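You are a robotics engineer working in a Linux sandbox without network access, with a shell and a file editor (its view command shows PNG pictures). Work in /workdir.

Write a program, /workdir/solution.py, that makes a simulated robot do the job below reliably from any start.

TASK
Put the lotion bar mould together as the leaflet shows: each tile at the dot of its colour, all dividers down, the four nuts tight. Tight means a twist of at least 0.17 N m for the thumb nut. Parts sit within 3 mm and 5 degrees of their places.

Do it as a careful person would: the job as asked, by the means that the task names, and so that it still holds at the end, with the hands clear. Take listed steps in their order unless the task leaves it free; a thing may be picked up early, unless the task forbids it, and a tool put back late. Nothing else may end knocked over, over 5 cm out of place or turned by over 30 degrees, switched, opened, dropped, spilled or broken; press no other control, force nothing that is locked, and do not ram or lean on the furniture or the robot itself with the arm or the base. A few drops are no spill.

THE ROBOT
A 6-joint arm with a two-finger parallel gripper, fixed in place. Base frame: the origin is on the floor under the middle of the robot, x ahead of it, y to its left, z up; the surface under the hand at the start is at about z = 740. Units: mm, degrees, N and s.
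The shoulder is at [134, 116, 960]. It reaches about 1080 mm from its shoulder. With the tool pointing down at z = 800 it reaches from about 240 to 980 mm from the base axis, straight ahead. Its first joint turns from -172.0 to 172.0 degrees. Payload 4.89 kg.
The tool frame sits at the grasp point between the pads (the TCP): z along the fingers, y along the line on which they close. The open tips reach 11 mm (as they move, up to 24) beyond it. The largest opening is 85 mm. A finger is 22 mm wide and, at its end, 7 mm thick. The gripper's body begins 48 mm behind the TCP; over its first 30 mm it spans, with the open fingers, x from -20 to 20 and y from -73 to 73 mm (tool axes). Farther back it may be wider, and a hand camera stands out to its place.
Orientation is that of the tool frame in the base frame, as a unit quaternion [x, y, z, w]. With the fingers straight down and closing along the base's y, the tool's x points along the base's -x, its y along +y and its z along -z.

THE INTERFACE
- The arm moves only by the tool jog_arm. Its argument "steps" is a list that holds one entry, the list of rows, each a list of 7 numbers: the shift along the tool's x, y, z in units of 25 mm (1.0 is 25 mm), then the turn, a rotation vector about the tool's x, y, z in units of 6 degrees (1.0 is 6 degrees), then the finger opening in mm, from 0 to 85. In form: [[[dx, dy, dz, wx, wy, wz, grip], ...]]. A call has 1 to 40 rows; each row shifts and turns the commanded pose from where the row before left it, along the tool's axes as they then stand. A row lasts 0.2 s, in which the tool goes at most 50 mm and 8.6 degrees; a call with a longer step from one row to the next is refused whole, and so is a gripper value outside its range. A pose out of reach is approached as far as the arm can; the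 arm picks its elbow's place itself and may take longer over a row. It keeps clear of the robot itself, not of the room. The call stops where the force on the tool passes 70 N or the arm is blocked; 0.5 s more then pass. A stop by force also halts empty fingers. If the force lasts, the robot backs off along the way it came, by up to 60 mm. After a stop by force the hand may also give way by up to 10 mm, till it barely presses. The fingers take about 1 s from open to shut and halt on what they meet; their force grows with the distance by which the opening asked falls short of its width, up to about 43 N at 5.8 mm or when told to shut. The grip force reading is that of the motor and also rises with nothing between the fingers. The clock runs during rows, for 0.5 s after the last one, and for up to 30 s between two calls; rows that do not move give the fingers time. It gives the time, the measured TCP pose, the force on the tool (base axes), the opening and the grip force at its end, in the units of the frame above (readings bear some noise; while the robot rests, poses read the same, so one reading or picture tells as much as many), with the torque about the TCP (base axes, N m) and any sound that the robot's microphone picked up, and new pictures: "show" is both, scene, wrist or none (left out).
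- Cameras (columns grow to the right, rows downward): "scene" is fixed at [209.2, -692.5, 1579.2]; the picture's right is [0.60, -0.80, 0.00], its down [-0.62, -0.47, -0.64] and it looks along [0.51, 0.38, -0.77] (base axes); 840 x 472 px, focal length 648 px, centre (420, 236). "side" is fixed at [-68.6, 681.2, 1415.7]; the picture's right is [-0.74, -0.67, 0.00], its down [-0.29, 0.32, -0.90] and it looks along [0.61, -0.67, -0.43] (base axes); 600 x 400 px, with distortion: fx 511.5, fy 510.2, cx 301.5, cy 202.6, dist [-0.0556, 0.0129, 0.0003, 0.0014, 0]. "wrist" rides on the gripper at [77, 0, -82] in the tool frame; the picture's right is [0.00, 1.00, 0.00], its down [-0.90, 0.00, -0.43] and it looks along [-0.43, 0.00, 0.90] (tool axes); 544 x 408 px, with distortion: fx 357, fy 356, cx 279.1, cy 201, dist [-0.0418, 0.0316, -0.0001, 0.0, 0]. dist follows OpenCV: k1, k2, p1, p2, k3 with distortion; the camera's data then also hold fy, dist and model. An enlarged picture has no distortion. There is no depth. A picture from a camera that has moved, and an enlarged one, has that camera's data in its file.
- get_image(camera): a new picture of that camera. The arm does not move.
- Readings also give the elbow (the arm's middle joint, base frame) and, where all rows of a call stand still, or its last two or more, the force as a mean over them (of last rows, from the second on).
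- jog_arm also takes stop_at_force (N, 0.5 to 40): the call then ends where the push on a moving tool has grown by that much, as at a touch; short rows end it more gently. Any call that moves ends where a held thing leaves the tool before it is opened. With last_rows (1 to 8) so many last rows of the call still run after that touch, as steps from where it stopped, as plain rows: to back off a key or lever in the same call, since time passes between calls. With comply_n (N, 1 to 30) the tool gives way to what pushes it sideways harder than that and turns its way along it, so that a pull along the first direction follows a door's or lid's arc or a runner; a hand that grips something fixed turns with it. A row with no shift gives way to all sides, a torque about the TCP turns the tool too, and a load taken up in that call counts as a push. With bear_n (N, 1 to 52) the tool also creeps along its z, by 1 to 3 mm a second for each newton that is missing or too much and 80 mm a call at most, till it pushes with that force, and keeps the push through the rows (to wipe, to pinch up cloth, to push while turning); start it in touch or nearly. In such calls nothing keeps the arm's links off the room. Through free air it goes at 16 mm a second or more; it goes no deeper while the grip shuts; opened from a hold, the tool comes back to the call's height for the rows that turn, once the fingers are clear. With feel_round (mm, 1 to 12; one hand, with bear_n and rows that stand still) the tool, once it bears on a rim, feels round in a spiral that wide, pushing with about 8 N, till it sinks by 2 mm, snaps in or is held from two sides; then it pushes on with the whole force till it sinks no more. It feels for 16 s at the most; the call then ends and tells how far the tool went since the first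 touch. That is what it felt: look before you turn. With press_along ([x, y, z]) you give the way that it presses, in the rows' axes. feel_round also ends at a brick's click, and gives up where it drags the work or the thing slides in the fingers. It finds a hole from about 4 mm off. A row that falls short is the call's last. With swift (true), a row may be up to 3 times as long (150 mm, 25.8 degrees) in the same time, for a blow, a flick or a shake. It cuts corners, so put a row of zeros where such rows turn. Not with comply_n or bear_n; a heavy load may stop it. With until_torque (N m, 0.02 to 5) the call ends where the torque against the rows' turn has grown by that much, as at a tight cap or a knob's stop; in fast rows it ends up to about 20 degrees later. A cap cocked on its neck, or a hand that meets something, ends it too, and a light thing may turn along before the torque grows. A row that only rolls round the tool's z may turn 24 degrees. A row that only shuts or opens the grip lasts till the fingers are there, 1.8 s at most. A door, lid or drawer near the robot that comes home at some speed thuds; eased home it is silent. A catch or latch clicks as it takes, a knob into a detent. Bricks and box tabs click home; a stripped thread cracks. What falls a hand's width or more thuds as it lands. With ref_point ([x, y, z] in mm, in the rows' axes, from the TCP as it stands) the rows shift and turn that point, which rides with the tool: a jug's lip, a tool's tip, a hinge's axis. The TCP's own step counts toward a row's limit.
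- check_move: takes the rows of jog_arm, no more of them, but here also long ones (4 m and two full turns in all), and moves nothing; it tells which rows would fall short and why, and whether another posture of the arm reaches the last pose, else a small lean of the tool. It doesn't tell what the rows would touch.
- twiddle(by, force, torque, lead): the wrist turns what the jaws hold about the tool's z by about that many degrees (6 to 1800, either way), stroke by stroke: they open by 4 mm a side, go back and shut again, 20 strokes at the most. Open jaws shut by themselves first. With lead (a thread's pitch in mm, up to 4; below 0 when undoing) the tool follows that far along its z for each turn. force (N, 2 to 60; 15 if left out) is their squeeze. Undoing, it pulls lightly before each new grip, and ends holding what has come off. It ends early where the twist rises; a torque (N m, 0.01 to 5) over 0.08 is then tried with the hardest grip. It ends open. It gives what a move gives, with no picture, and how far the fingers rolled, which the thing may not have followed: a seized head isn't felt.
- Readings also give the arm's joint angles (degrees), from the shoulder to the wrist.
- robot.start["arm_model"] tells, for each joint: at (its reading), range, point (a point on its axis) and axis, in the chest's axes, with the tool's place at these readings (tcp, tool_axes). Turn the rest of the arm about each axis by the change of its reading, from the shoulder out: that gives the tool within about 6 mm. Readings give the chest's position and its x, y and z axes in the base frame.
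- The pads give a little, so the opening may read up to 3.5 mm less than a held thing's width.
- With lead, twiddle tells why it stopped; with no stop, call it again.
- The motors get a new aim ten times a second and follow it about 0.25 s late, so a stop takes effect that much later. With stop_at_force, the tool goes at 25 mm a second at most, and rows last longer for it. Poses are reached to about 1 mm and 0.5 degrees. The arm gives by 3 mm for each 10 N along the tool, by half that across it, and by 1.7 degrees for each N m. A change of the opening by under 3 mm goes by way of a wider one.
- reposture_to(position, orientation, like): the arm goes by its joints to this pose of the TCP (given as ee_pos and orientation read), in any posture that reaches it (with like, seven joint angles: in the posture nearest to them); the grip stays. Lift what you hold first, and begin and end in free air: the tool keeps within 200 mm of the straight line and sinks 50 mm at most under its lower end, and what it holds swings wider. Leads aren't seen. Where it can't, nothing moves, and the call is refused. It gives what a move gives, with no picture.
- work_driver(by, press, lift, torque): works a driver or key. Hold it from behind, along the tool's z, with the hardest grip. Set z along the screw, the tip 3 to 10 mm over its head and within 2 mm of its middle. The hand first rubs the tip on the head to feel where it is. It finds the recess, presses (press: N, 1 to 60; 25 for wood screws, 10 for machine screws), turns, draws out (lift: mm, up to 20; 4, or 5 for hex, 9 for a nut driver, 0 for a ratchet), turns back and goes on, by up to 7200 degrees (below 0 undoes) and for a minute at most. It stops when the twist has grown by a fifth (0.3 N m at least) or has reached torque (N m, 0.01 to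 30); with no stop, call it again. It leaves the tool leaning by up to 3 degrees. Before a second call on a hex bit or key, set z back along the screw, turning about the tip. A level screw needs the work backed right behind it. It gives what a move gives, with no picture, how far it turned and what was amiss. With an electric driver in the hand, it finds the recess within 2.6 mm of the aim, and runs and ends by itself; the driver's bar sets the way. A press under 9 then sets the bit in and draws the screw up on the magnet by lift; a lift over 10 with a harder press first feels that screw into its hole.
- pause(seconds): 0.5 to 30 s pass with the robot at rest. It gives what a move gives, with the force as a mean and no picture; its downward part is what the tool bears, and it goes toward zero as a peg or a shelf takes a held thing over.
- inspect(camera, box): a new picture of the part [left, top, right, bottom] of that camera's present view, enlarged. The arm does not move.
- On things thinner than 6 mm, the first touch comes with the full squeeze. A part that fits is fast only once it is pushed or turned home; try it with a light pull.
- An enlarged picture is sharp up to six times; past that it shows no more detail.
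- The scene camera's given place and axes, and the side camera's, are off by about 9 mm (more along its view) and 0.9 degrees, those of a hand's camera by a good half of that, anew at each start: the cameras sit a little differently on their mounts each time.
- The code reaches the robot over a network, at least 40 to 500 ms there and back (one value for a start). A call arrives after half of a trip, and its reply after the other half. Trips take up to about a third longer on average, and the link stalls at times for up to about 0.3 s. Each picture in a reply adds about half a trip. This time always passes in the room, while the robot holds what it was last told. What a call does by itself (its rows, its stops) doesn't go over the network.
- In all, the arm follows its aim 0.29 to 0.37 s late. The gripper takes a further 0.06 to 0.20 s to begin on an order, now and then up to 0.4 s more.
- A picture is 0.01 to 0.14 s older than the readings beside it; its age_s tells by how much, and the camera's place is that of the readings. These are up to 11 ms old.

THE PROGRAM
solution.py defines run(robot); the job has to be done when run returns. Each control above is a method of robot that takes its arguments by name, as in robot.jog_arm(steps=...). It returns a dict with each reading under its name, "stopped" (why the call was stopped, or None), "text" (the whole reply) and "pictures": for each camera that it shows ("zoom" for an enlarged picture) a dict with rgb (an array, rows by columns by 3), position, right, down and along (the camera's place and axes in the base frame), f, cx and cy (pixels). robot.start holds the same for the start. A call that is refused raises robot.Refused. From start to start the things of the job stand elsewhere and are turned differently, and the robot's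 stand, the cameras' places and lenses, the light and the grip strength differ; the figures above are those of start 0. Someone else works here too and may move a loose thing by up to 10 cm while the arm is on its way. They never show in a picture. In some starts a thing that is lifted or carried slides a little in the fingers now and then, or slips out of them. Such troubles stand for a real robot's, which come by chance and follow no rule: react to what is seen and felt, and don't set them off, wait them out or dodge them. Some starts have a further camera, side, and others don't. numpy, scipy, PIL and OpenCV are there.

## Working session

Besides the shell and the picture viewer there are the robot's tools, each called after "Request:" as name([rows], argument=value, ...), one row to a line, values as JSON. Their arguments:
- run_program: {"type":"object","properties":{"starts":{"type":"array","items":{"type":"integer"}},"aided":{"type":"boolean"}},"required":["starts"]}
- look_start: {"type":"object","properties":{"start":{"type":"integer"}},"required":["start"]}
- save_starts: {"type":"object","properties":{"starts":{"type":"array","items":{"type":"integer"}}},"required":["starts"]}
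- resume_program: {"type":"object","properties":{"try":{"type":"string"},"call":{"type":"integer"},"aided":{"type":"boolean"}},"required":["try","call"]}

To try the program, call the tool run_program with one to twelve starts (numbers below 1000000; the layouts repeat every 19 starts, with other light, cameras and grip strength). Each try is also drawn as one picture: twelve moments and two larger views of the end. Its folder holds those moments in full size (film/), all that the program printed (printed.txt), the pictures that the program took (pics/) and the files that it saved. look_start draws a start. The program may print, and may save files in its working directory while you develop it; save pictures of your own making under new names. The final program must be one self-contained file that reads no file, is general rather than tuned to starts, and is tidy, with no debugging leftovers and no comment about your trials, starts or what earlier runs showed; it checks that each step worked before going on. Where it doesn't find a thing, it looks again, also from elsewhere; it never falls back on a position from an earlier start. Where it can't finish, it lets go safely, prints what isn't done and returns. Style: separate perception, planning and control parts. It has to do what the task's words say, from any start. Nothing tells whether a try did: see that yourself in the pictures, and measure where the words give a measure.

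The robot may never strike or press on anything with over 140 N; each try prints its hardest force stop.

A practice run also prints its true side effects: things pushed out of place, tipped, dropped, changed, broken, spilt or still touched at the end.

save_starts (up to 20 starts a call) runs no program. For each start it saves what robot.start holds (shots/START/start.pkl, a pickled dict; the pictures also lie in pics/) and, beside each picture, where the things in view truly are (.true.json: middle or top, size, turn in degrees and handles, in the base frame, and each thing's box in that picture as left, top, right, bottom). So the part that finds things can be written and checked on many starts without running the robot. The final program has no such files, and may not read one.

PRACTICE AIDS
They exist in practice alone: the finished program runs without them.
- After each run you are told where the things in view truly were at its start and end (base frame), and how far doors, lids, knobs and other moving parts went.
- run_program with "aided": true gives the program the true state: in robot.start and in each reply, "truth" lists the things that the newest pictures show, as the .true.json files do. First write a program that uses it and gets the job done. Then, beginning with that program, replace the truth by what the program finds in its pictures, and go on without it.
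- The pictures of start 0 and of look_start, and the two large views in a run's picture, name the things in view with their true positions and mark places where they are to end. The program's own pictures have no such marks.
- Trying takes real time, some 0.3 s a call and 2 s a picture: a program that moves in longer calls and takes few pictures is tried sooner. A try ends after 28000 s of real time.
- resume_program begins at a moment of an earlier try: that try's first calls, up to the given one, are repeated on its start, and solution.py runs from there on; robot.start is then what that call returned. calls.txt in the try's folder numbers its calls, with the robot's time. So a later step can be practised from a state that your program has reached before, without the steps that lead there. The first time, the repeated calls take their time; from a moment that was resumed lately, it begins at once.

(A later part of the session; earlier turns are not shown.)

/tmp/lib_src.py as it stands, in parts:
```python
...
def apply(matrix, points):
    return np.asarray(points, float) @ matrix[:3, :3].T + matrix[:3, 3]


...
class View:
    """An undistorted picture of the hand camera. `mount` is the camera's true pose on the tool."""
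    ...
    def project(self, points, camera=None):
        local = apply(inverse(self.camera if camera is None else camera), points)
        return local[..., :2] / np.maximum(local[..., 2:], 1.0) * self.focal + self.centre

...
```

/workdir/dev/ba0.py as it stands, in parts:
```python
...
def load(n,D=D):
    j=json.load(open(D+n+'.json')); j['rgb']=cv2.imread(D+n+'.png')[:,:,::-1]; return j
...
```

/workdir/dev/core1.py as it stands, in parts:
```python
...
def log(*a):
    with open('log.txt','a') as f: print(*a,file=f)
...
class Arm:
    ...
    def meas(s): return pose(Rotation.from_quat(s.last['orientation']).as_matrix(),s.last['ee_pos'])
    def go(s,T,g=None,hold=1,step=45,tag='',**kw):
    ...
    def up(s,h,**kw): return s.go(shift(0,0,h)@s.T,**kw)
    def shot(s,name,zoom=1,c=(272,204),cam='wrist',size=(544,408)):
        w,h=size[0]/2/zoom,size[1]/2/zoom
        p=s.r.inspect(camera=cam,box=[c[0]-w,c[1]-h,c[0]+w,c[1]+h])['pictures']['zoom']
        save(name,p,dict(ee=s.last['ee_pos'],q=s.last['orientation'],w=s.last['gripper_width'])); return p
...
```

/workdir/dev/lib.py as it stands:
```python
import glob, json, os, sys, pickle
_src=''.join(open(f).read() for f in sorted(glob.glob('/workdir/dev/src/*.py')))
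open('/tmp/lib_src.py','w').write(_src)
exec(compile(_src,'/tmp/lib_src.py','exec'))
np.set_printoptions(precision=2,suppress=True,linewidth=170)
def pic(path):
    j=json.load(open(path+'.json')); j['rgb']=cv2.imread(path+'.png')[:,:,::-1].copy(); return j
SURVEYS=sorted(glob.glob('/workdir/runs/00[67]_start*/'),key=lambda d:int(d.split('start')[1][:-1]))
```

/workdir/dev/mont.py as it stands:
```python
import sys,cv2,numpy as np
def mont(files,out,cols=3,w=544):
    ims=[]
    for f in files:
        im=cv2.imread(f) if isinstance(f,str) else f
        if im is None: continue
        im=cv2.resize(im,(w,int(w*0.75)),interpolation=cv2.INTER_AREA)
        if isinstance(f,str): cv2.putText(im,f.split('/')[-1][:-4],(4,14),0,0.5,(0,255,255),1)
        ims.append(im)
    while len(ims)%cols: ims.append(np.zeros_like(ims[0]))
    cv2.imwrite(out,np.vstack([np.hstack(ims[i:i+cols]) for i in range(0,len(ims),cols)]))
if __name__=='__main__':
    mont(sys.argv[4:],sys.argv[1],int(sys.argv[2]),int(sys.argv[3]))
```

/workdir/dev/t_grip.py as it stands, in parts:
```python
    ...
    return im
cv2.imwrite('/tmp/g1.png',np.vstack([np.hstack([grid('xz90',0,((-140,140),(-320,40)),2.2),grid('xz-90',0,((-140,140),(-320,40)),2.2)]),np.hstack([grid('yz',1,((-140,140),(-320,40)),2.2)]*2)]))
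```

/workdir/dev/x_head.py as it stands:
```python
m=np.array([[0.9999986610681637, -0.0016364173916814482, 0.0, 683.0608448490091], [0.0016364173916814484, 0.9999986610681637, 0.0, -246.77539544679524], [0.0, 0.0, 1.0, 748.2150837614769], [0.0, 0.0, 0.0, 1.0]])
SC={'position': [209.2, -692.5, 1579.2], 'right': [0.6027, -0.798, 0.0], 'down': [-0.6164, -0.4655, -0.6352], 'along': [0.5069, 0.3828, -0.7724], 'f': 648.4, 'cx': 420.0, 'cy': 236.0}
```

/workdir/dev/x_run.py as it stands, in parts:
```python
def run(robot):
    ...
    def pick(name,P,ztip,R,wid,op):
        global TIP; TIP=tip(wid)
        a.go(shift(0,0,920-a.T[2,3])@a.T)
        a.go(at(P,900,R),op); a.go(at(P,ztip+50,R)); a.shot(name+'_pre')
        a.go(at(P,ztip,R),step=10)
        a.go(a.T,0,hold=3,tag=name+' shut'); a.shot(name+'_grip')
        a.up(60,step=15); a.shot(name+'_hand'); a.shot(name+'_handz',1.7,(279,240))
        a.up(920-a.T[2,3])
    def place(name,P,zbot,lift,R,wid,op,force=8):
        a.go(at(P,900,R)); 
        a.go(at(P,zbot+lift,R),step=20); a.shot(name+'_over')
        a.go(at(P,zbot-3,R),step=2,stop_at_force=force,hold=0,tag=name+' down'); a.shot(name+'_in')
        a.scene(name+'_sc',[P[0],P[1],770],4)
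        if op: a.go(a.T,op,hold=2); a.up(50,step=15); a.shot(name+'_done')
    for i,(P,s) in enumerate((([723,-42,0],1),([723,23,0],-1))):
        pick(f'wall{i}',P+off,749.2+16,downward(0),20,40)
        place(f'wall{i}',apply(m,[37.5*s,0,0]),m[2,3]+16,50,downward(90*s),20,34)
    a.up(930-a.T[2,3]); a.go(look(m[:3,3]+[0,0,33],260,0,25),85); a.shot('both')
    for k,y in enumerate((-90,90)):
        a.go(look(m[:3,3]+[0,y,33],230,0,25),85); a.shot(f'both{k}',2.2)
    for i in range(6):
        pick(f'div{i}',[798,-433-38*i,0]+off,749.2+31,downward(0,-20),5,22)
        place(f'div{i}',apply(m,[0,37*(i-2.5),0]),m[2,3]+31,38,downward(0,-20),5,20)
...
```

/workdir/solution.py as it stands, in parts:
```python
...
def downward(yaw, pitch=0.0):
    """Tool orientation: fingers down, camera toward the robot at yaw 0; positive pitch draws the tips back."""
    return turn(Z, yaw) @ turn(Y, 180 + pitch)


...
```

```bash
cd /workdir && grep -E "shut|down go" runs/011_start0/log.txt | cut -c1-190; grep -A16 -m2 "down twiddle" runs/011_start0/log.txt | cut -c1-400;  python dev/mont.py /tmp/m1.png 4 400 runs/011_start0/wall0_{pre,grip,hand,over,in,done}.png runs/011_start0/both{,0,1}.png runs/011_start0/div2_{pre,grip,hand,over,in,done}.png runs/011_start0/alldiv.png;  python dev/mont.py /tmp/m2.png 4 400 runs/011_start0/nut{0,1}_{pre,grip,hand,over,in,sc,t0,done}.png
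```

```text
wall0 shut go [723.  -40.8 789.1] err [-0.1 -0.1  0.3] 0.1 F [-0.3, 0.3, -0.1] [0.0, -0.03, 0.04] w 19.9 43.1 t 179.8  []
wall0 down go [ 720.6 -246.7  785.1] err [ 0.5 -0.7  3.2] 0.2 F [0.6, -0.6, 4.6] [0.05, 0.07, -0.04] w 19.9 43.1 t 197.2  []
wall1 shut go [723.1  24.2 788.8] err [ 0.1 -0.3 -0.6] 0.3 F [-0.1, -0.3, 3.3] [0.05, 0.41, -0.14] w 19.8 42.8 t 214.1  []
wall1 down go [ 645.6 -246.8  785.1] err [-0.3 -0.4 35. ] 0.4 F [0.1, -1.1, 1.1] [-0.02, -0.02, 0.0] w 19.8 42.6 t 228.7 stopped in row 12: the force on the tool changed by as much as was as
div0 shut go [ 789.8 -431.7  802.6] err [-0.2 -0.2 -0.3] 0.1 F [-0.8, -2.1, -0.4] [-0.08, 0.02, 0.02] w 4.9 40.2 t 254.4  []
div0 down go [ 675.  -339.3  798.7] err [-0.8 -0.8  2.7] 0.3 F [1.5, -1.0, 5.0] [0.11, 0.11, 0.01] w 4.9 40.2 t 268.7  []
div1 shut go [ 789.8 -469.8  802.7] err [-0.5 -0.2  0.3] 0.2 F [-0.4, -1.2, -0.3] [-0.03, 0.01, 0.0] w 4.9 39.6 t 284.5  []
div1 down go [ 675.  -302.3  798.7] err [-1.4 -0.5  3.1] 0.4 F [-1.5, 0.8, 6.5] [0.07, -0.08, 0.05] w 4.9 39.5 t 299.2  []
div2 shut go [ 789.8 -507.8  802.5] err [-0.3 -0.  -0.4] 0.2 F [-0.6, -0.1, -0.3] [0.03, -0.01, 0.01] w 4.9 39.9 t 315.6  []
div2 down go [ 674.9 -265.3  798.7] err [ 0.2 -0.   2.5] 0.3 F [2.5, -1.8, 5.6] [-0.07, 0.03, -0.05] w 4.9 39.6 t 330.5  []
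div3 shut go [ 790.  -545.6  802.6] err [ 0.3  0.2 -0.2] 0.2 F [-0.7, -0.1, -0.1] [-0.05, -0.02, 0.01] w 4.6 40.0 t 346.8  []
div3 down go [ 674.9 -228.3  798.7] err [-0.5 -0.1  2.7] 0.2 F [-0.5, 0.2, 4.0] [0.05, -0.01, 0.05] w 4.6 40.4 t 361.9  []
div4 shut go [ 790.  -583.8  802.5] err [ 0.4  0.1 -0.7] 0.1 F [-0.4, -0.2, -0.2] [-0.03, -0.04, -0.01] w 4.8 39.8 t 378.1  []
div4 down go [ 674.8 -191.3  798.7] err [-1.1 -1.2  5.4] 0.1 F [1.4, -0.1, 0.3] [0.01, 0.01, 0.01] w 4.8 40.3 t 393.6 stopped in row 21: the force on the tool changed by as much as was asked
div5 shut go [ 790.2 -621.8  802.8] err [ 1.3 -0.2  0.8] 0.2 F [-0.4, 0.7, 0.2] [0.0, 0.02, 0.03] w 4.5 40.4 t 409.5  []
div5 down go [ 674.7 -154.3  798.7] err [-0.   0.1  4.1] 0.5 F [0.6, -1.0, 0.2] [-0.01, -0.02, -0.04] w 4.5 39.9 t 425.7 stopped in row 21: the force on the tool changed by as much as was as
nut0 shut go [633.1 103.3 788.5] err [0.4 0.1 0.7] 0.1 F [-1.1, -0.3, 1.4] [0.03, -0.03, 0.01] w 24.2 42.5 t 445.7  []
nut0 down go [ 645.4 -137.3  817.4] err [-0.4  0.  14.5] 0.1 F [-0.3, -1.0, -0.3] [-0.05, 0.01, -0.03] w 24.2 42.7 t 457.2 stopped in row 5: the force on the tool changed by as much as was a
stopped: the grip shut on nothing
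stopped: the jaws are shut, and hold nothing
stopped: the jaws are shut, and hold nothing
nut1 shut go [693.  103.2 788.3] err [-0.3 -0.2 -0.1] 0.2 F [-0.1, 0.4, -0.2] [0.02, 0.01, -0.01] w 24.5 42.7 t 500.7  []
nut1 down go [ 720.4 -137.2  817.4] err [ 0.1  0.1 13.4] 0.4 F [0.1, 0.1, 0.8] [0.02, 0.0, 0.01] w 24.5 42.7 t 512.2 stopped in row 6: the force on the tool changed by as much as was asked; 
stopped: the grip shut on nothing
stopped: the jaws are shut, and hold nothing
stopped: the jaws are shut, and hold nothing
down twiddle time_s: 479.9
ee_pos: [644.5, -137.3, 829.4]
orientation: [0.003, 1.0, 0.0, -0.002]
wrist_force: [-0.4, -0.3, -0.4]
mean force: [0.03, 0.13, -0.06]
moment: [-0.01, -0.01, -0.02]
gripper_width: 0.0
finger_force: 34.7
joint angles: [-26.1, 27.7, 0.0, 104.9, 132.3, 90.1, -25.8]
elbow: [238.8, -79.2, 1335.4]
chest position: [0.1, -0.0, 960.0]
chest axes: [[1.0, 0.0, 0.0], [0.0, 1.0, 0.0], [0.0, 0.0, 1.0]]
fingers rolled: 180.0
strokes: 2
stopped: the grip shut on nothing
down twiddle time_s: 482.8
ee_pos: [644.5, -137.3, 829.4]
orientation: [0.003, 1.0, 0.0, -0.002]
wrist_force: [-0.3, -0.1, 0.4]
mean force: [-0.04, -0.04, -0.07]
moment: [-0.01, 0.0, -0.02]
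gripper_width: 0.0
finger_force: 34.9
joint angles: [-26.1, 27.7, 0.0, 104.9, 132.3, 90.1, -25.8]
elbow: [238.8, -79.2, 1335.4]
chest position: [0.1, -0.0, 960.0]
chest axes: [[1.0, 0.0, 0.0], [0.0, 1.0, 0.0], [0.0, 0.0, 1.0]]
fingers rolled: 0.0
strokes: 0
stopped: the jaws are shut, and hold nothing
down twiddle time_s: 485.6
ee_pos: [644.5, -137.3, 829.4]
```

View /tmp/m1.png

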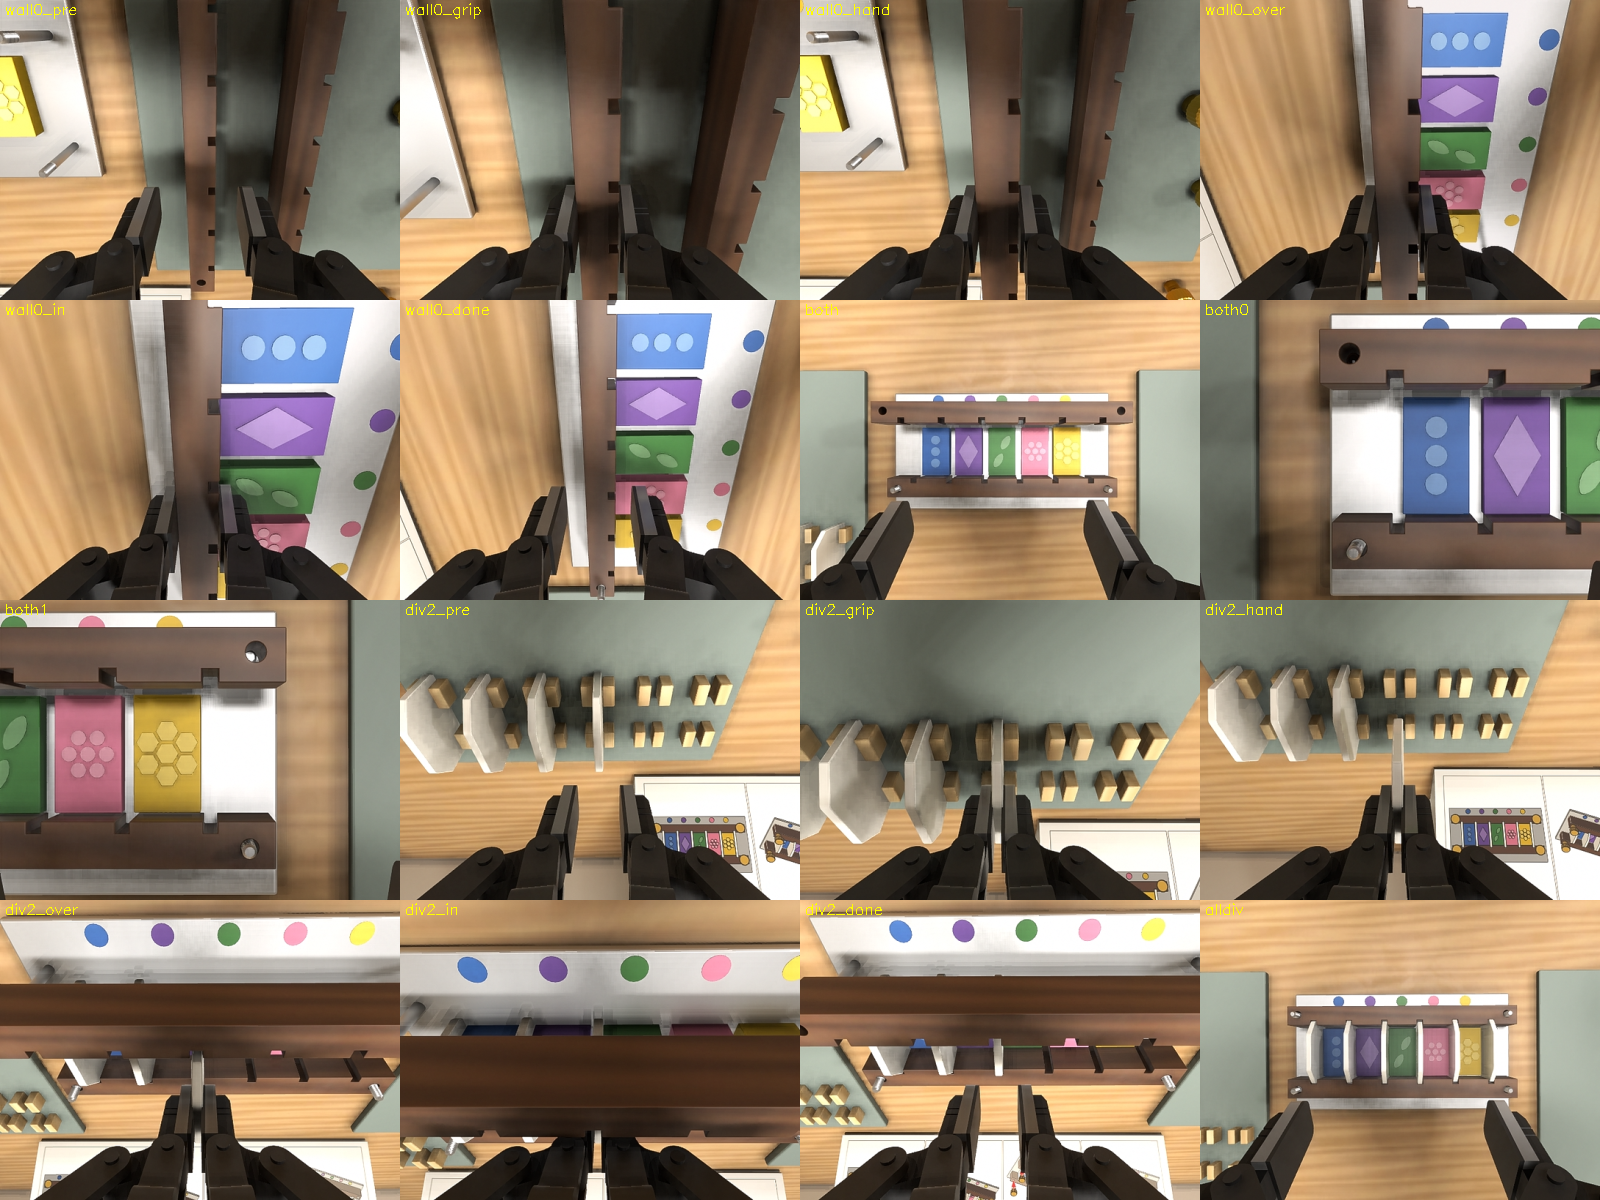

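View /tmp/m2.png

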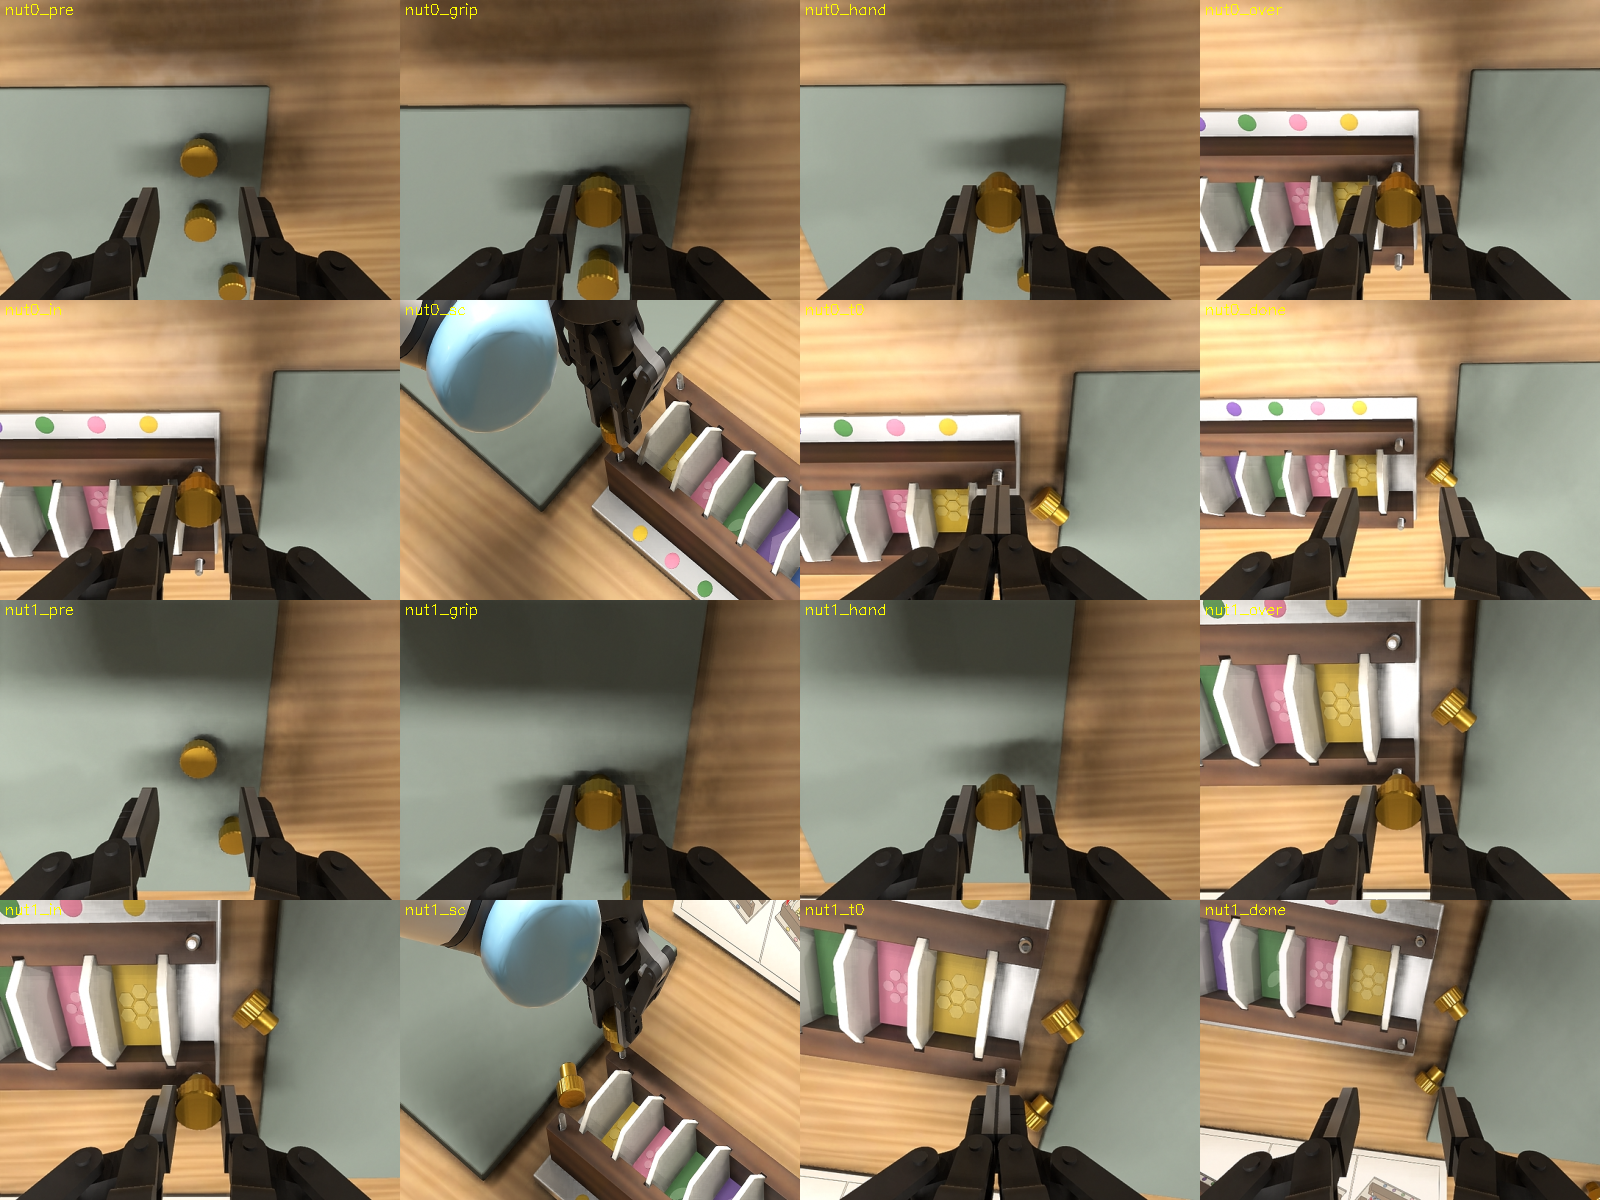

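```bash
cd /workdir/dev && cat > t_rect.py <<'E'
from lib import *
mount,m,w,cols=pickle.load(open('/workdir/runs/010_start0/cal.pkl','rb'))
def rect(path,c,h,S=25,R=8,gam=0.8,mount=mount,m=m):
    v=View(pic(path),mount,w)
    a=np.arange(-R,R,1/S)+0.5/S
    P=np.stack(np.broadcast_arrays(c[0]+a[:,None],c[1]+a[None,:],h),-1)
    uv=v.project(apply(m,P)).astype(np.float32)
    im=cv2.remap(v.raw[:,:,::-1],uv,None,cv2.INTER_CUBIC); im=(255*np.clip(im,0,1)**gam).astype(np.uint8)
    for k in range(0,2*R+1,2):
        im[min(k*S,len(im)-1),::6]=(0,0,255) if k==R else (255,255,0); im[::6,min(k*S,len(im)-1)]=(0,0,255) if k==R else (255,255,0)
    cv2.putText(im,path.split('/')[-1]+str(c),(2,12),0,0.45,(0,255,255),1)
    return im
if __name__=='__main__':
    A='/workdir/runs/010_start0/';B='/workdir/runs/011_start0/'
    ims=[rect(p,c,44,20) for p,c in [(A+'purple_in',(38,-110)),(A+'purple_in',(-38,-110)),(A+'purple_done',(38,-110)),(A+'purple_done',(-38,-110)),(A+'blue_in',(38,-110)),(A+'blue_in',(-38,-110)),(B+'both0',(38,-110)),(B+'both1',(38,110)),(B+'nut1_in',(-38,110)),(B+'nut1_done',(-38,110)),(B+'nut1_done',(38,110)),(B+'nut0_done',(-38,110)),(B+'nut0_in',(38,110)),(A+'c2',(-38,110)),(A+'c4',(-38,-110))]]
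    cv2.imwrite('/tmp/g1.png',np.vstack([np.hstack(ims[i:i+5]) for i in range(0,15,5)]))
E
python t_rect.py
```

```text
(no output)
```

View /tmp/g1.png

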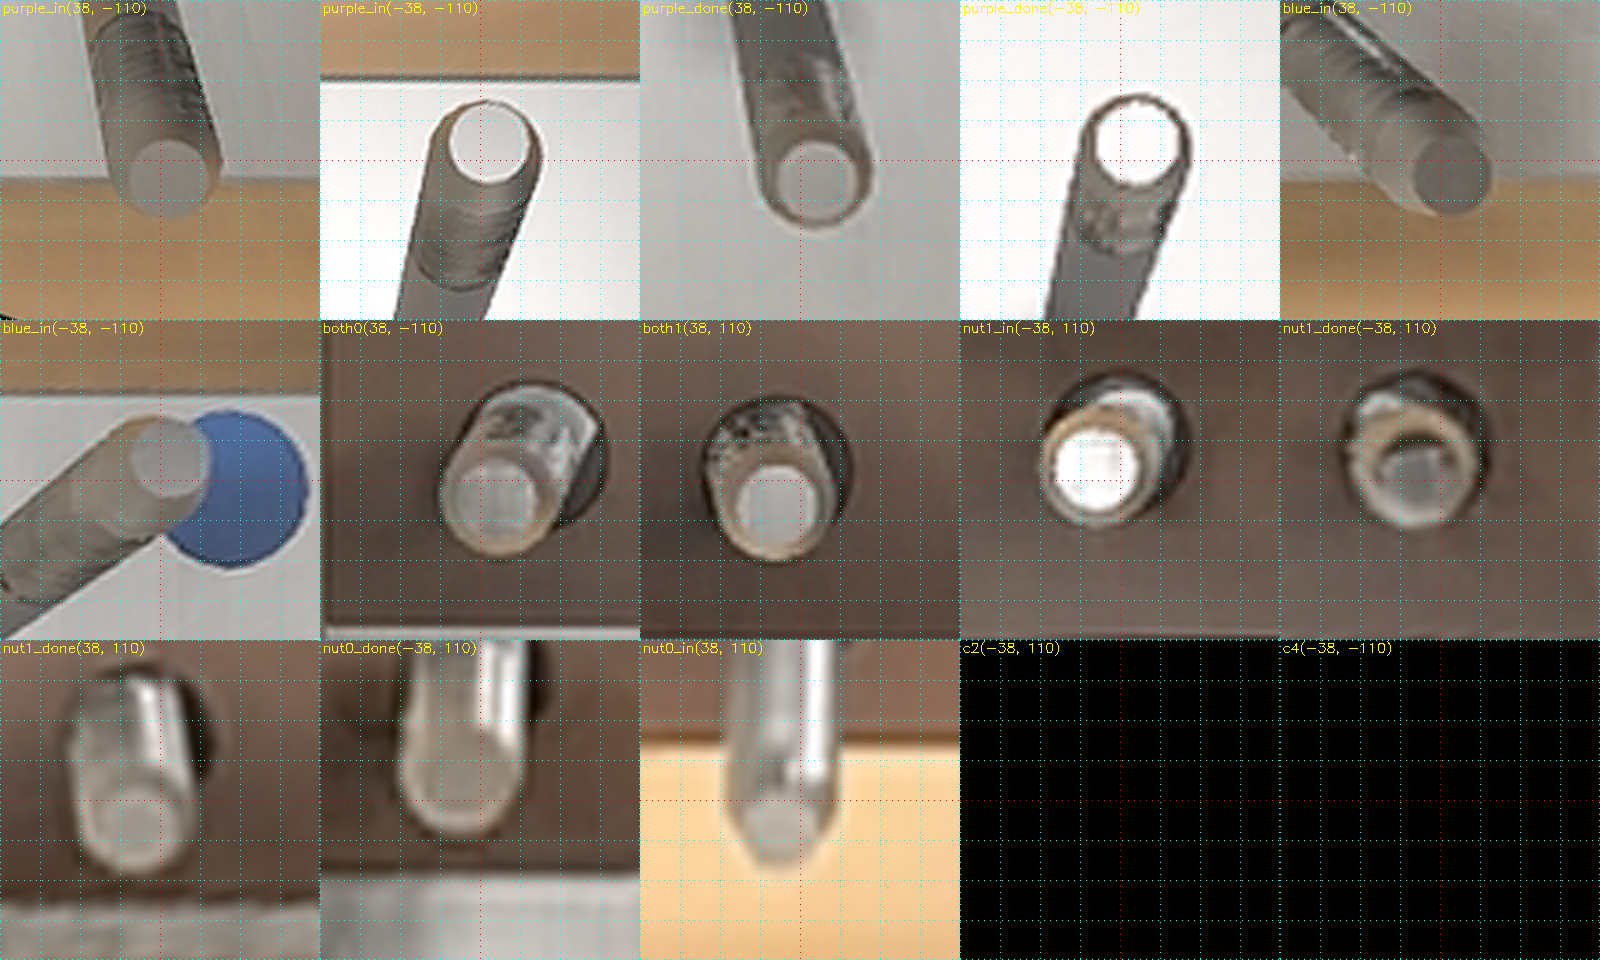

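```bash
cd /workdir && awk '$2>428 && $2<440' runs/011_start0/calls.txt; grep -n "t 43" runs/011_start0/log.txt | cut -c1-150; python - <<'E'
s=open('/workdir/dev/x_run.py').read()
i=s.index("    for i,(P,s) in enumerate"); 
s=s[:i]+'''    for i,(P,S) in enumerate((([633,102,0],[-38.85,108.9,0]),([693,102,0],[39.15,108.9,0]))):
        pick(f'nut{i}',P+off,749.2+15.5,downward(0),25,42)
        place(f'nut{i}',apply(m,S),m[2,3]+33+15.5,16,downward(0),25,0,force=4)
        if a.meas()[2,3]>829.5: 
            r=a.go(a.T,hold=4,bear_n=8,feel_round=3,tag='down feel'); log(r['text']); a.shot(f'nut{i}_feel')
        for k in range(3):
            r=robot.twiddle(by=1800,force=15,torque=0.25,lead=1.0); a.last=r; a.T=a.meas(); log('down twiddle',r['text']); a.shot(f'nut{i}_t{k}')
        a.go(a.T,42); a.up(50,step=15); a.shot(f'nut{i}_done')
'''
open('/workdir/dev/x_run.py','w').write(s)
E
cat dev/src/*.py dev/core1.py dev/x_head.py dev/x_run.py > solution.py
```

```text
284 428.5 s jog_arm
285 430.4 s jog_arm
286 430.7 s inspect
287 432.4 s jog_arm
288 434.6 s jog_arm
289 434.9 s inspect
290 436.4 s jog_arm
291 439.1 s jog_arm
100: go [ 674.4 -154.2  852.8] err [-0.8  0.3 -1. ] 0.5 F [0.7, -0.1, -0.2] [0.0, -0.01, -0.01] w 19.9 0.1 t 430.4  []
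101: go [ 674.3 -154.1  930. ] err [-0.5  0.1 -1.3] 0.3 F [0.1, -0.4, 0.9] [-0.01, 0.01, 0.0] w 19.9 0.0 t 432.4  []
102: go [ 716.3 -246.8  934.3] err [-0.3 -0.1  0.1] 0.0 F [0.4, 0.4, -0.2] [-0.01, 0.02, -0.02] w 85.0 0.1 t 434.6  []
103: go [ 716.2 -246.8  920. ] err [-0.4 -0.1  0.5] 0.0 F [-0.1, 0.3, -0.8] [0.0, 0.0, -0.01] w 85.0 0.1 t 436.4  []
104: go [633.1 103.2 923.7] err [ 0.1 -0.1  0.3] 0.5 F [0.1, -0.4, 0.2] [-0.04, -0.01, 0.01] w 42.1 0.0 t 439.1  []
```

Request:
resume_program(try="011_start0", call=289, aided=true)

```text
start 0: the program ran to its end; ended at 833 s after 54 calls; force stops 0; side effects: none; picture: runs/012_start0/film.png
truly, at the start (base frame, mm): mould base middle [683.0, -248.0, 766.0], turned -90.0 degrees; purple stamp tile middle [633.0, -453.0, 754.0], turned -90.0 degrees; yellow stamp tile middle [633.0, -528.0, 754.0], turned -90.0 degrees; blue stamp tile middle [633.0, -603.0, 754.0], turned -90.0 degrees; green stamp tile middle [708.0, -488.0, 754.0], turned -90.0 degrees; pink stamp tile middle [708.0, -568.0, 754.0], turned -90.0 degrees; grooved wall middle [723.0, -42.0, 765.0], turned 0.0 degrees; grooved wall middle [723.0, 23.0, 765.0], turned 0.0 degrees; divider plate middle [798.0, -433.0, 772.0], turned -90.0 degrees; divider plate middle [798.0, -471.0, 772.0], turned -90.0 degrees; divider plate middle [798.0, -509.0, 772.0], turned -90.0 degrees; divider plate middle [798.0, -547.0, 772.0], turned -90.0 degrees; divider plate middle [798.0, -585.0, 772.0], turned -90.0 degrees; divider plate middle [798.0, -623.0, 772.0], turned -90.0 degrees; thumb nut middle [633.0, 102.0, 762.0], turned 180.0 degrees; thumb nut middle [693.0, 102.0, 762.0], turned 180.0 degrees
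truly, at the end (base frame, mm): mould base middle [683.0, -247.0, 766.0], turned -90.0 degrees; purple stamp tile middle [683.0, -284.0, 753.0], turned -90.0 degrees; yellow stamp tile middle [683.0, -174.0, 753.0], turned -90.0 degrees; blue stamp tile middle [683.0, -321.0, 753.0], turned -90.0 degrees; green stamp tile middle [683.0, -247.0, 753.0], turned -90.0 degrees; pink stamp tile middle [683.0, -210.0, 753.0], turned -90.0 degrees; grooved wall middle [721.0, -247.0, 764.0], turned 90.0 degrees; grooved wall middle [644.0, -247.0, 764.0], turned -90.0 degrees; divider plate middle [682.0, -339.0, 771.0], turned -90.0 degrees; divider plate middle [682.0, -302.0, 771.0], turned -90.0 degrees; divider plate middle [684.0, -265.0, 771.0], turned -90.0 degrees; divider plate middle [797.0, -546.0, 772.0], turned -90.0 degrees; divider plate middle [798.0, -584.0, 772.0], turned -90.0 degrees; divider plate middle [681.0, -155.0, 771.0], turned -90.0 degrees; thumb nut middle [644.0, -139.0, 794.0], turned 162.0 degrees; thumb nut middle [722.0, -138.0, 794.0], turned -10.0 degrees
```

```bash
cd /workdir && grep -vE "^(chest|elbow|joint|orient|mean|finger_f)" runs/012_start0/log.txt | grep -vE "^ go" | cut -c1-330 | head -90;  python dev/mont.py /tmp/m2.png 4 400 runs/012_start0/nut{0,1}_{over,in,sc,feel,t0,t1,t2,done}.png
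```

```text
nut0 shut go [633.2 103.3 788.6] err [0.7 0.2 1.2] 0.2 F [0.2, -0.6, 1.5] [0.01, 0.02, -0.01] w 24.1 42.8 t 440.7  []
nut0 down go [ 644.  -137.9  817.4] err [ 0.2  0.6 15.4] 0.2 F [-0.2, 0.3, 0.6] [0.03, 0.0, -0.04] w 24.1 43.4 t 454.0 stopped in row 5: the force on the tool changed by as much as was asked; the commanded pose now lies on the row's line, as far along as the tool got []
down feel go [ 644.2 -137.3  832.8] err [-0.1 -1.3 -4.8] 0.4 F [-0.1, 1.6, 0.2] [0.03, -0.08, 0.0] w 24.1 42.3 t 461.1 stopped in row 5: it sank and bears again, or is held from two sides; the commanded pose is now the measured one ['the tool went since the first touch: [-0.3, -1.5, -4.8]']
time_s: 461.1
ee_pos: [644.1, -138.6, 828.0]
wrist_force: [-0.1, 1.6, 0.2]
moment: [0.03, -0.08, 0.0]
gripper_width: 24.1
the tool went since the first touch: [-0.3, -1.5, -4.8]
stopped in row 5: it sank and bears again, or is held from two sides; the commanded pose is now the measured one
down twiddle time_s: 526.5
ee_pos: [643.0, -139.1, 826.1]
wrist_force: [0.1, 0.3, 0.9]
moment: [0.0, 0.02, 0.0]
gripper_width: 36.4
fingers rolled: 1080.0
strokes: 7
down twiddle time_s: 590.9
ee_pos: [642.8, -139.0, 826.2]
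wrist_force: [0.4, -1.0, 0.0]
moment: [-0.03, -0.02, -0.01]
gripper_width: 36.0
fingers rolled: 900.0
strokes: 6
down twiddle time_s: 625.8
ee_pos: [643.0, -138.9, 826.4]
wrist_force: [0.1, 0.0, 0.5]
moment: [0.03, 0.0, 0.02]
gripper_width: 34.9
fingers rolled: 200.0
strokes: 4
stopped: the twist at the wrist rose to the torque asked for
nut1 shut go [693.1 103.3 788.3] err [0.  0.2 0.1] 0.3 F [-0.8, -0.1, 0.6] [0.0, 0.0, -0.01] w 24.4 43.1 t 640.3  []
nut1 down go [ 722.  -137.8  817.4] err [ 0.2 -0.4 11.6] 0.3 F [-0.6, -1.2, -0.5] [0.03, -0.08, -0.02] w 24.4 42.9 t 651.7 stopped in row 6: the force on the tool changed by as much as was asked; the commanded pose now lies on the row's line, as far along as the tool got []
down twiddle time_s: 718.2
ee_pos: [722.3, -138.4, 826.8]
wrist_force: [0.5, -0.4, -0.1]
moment: [0.0, 0.01, -0.03]
gripper_width: 36.3
fingers rolled: 1070.0
strokes: 7
down twiddle time_s: 781.8
ee_pos: [721.7, -138.7, 825.2]
wrist_force: [0.0, 1.0, 0.7]
moment: [0.01, -0.01, -0.04]
gripper_width: 34.9
fingers rolled: 900.0
strokes: 6
down twiddle time_s: 828.4
ee_pos: [721.2, -138.6, 825.3]
wrist_force: [0.5, -0.3, 0.6]
moment: [0.05, -0.01, -0.01]
gripper_width: 35.0
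fingers rolled: 380.0
strokes: 5
stopped: the twist at the wrist rose to the torque asked for[ WARN:0@0.168] global loadsave.cpp:275 findDecoder imread_('runs/012_start0/nut1_feel.png'): can't open/read file: check file path/integrity
```

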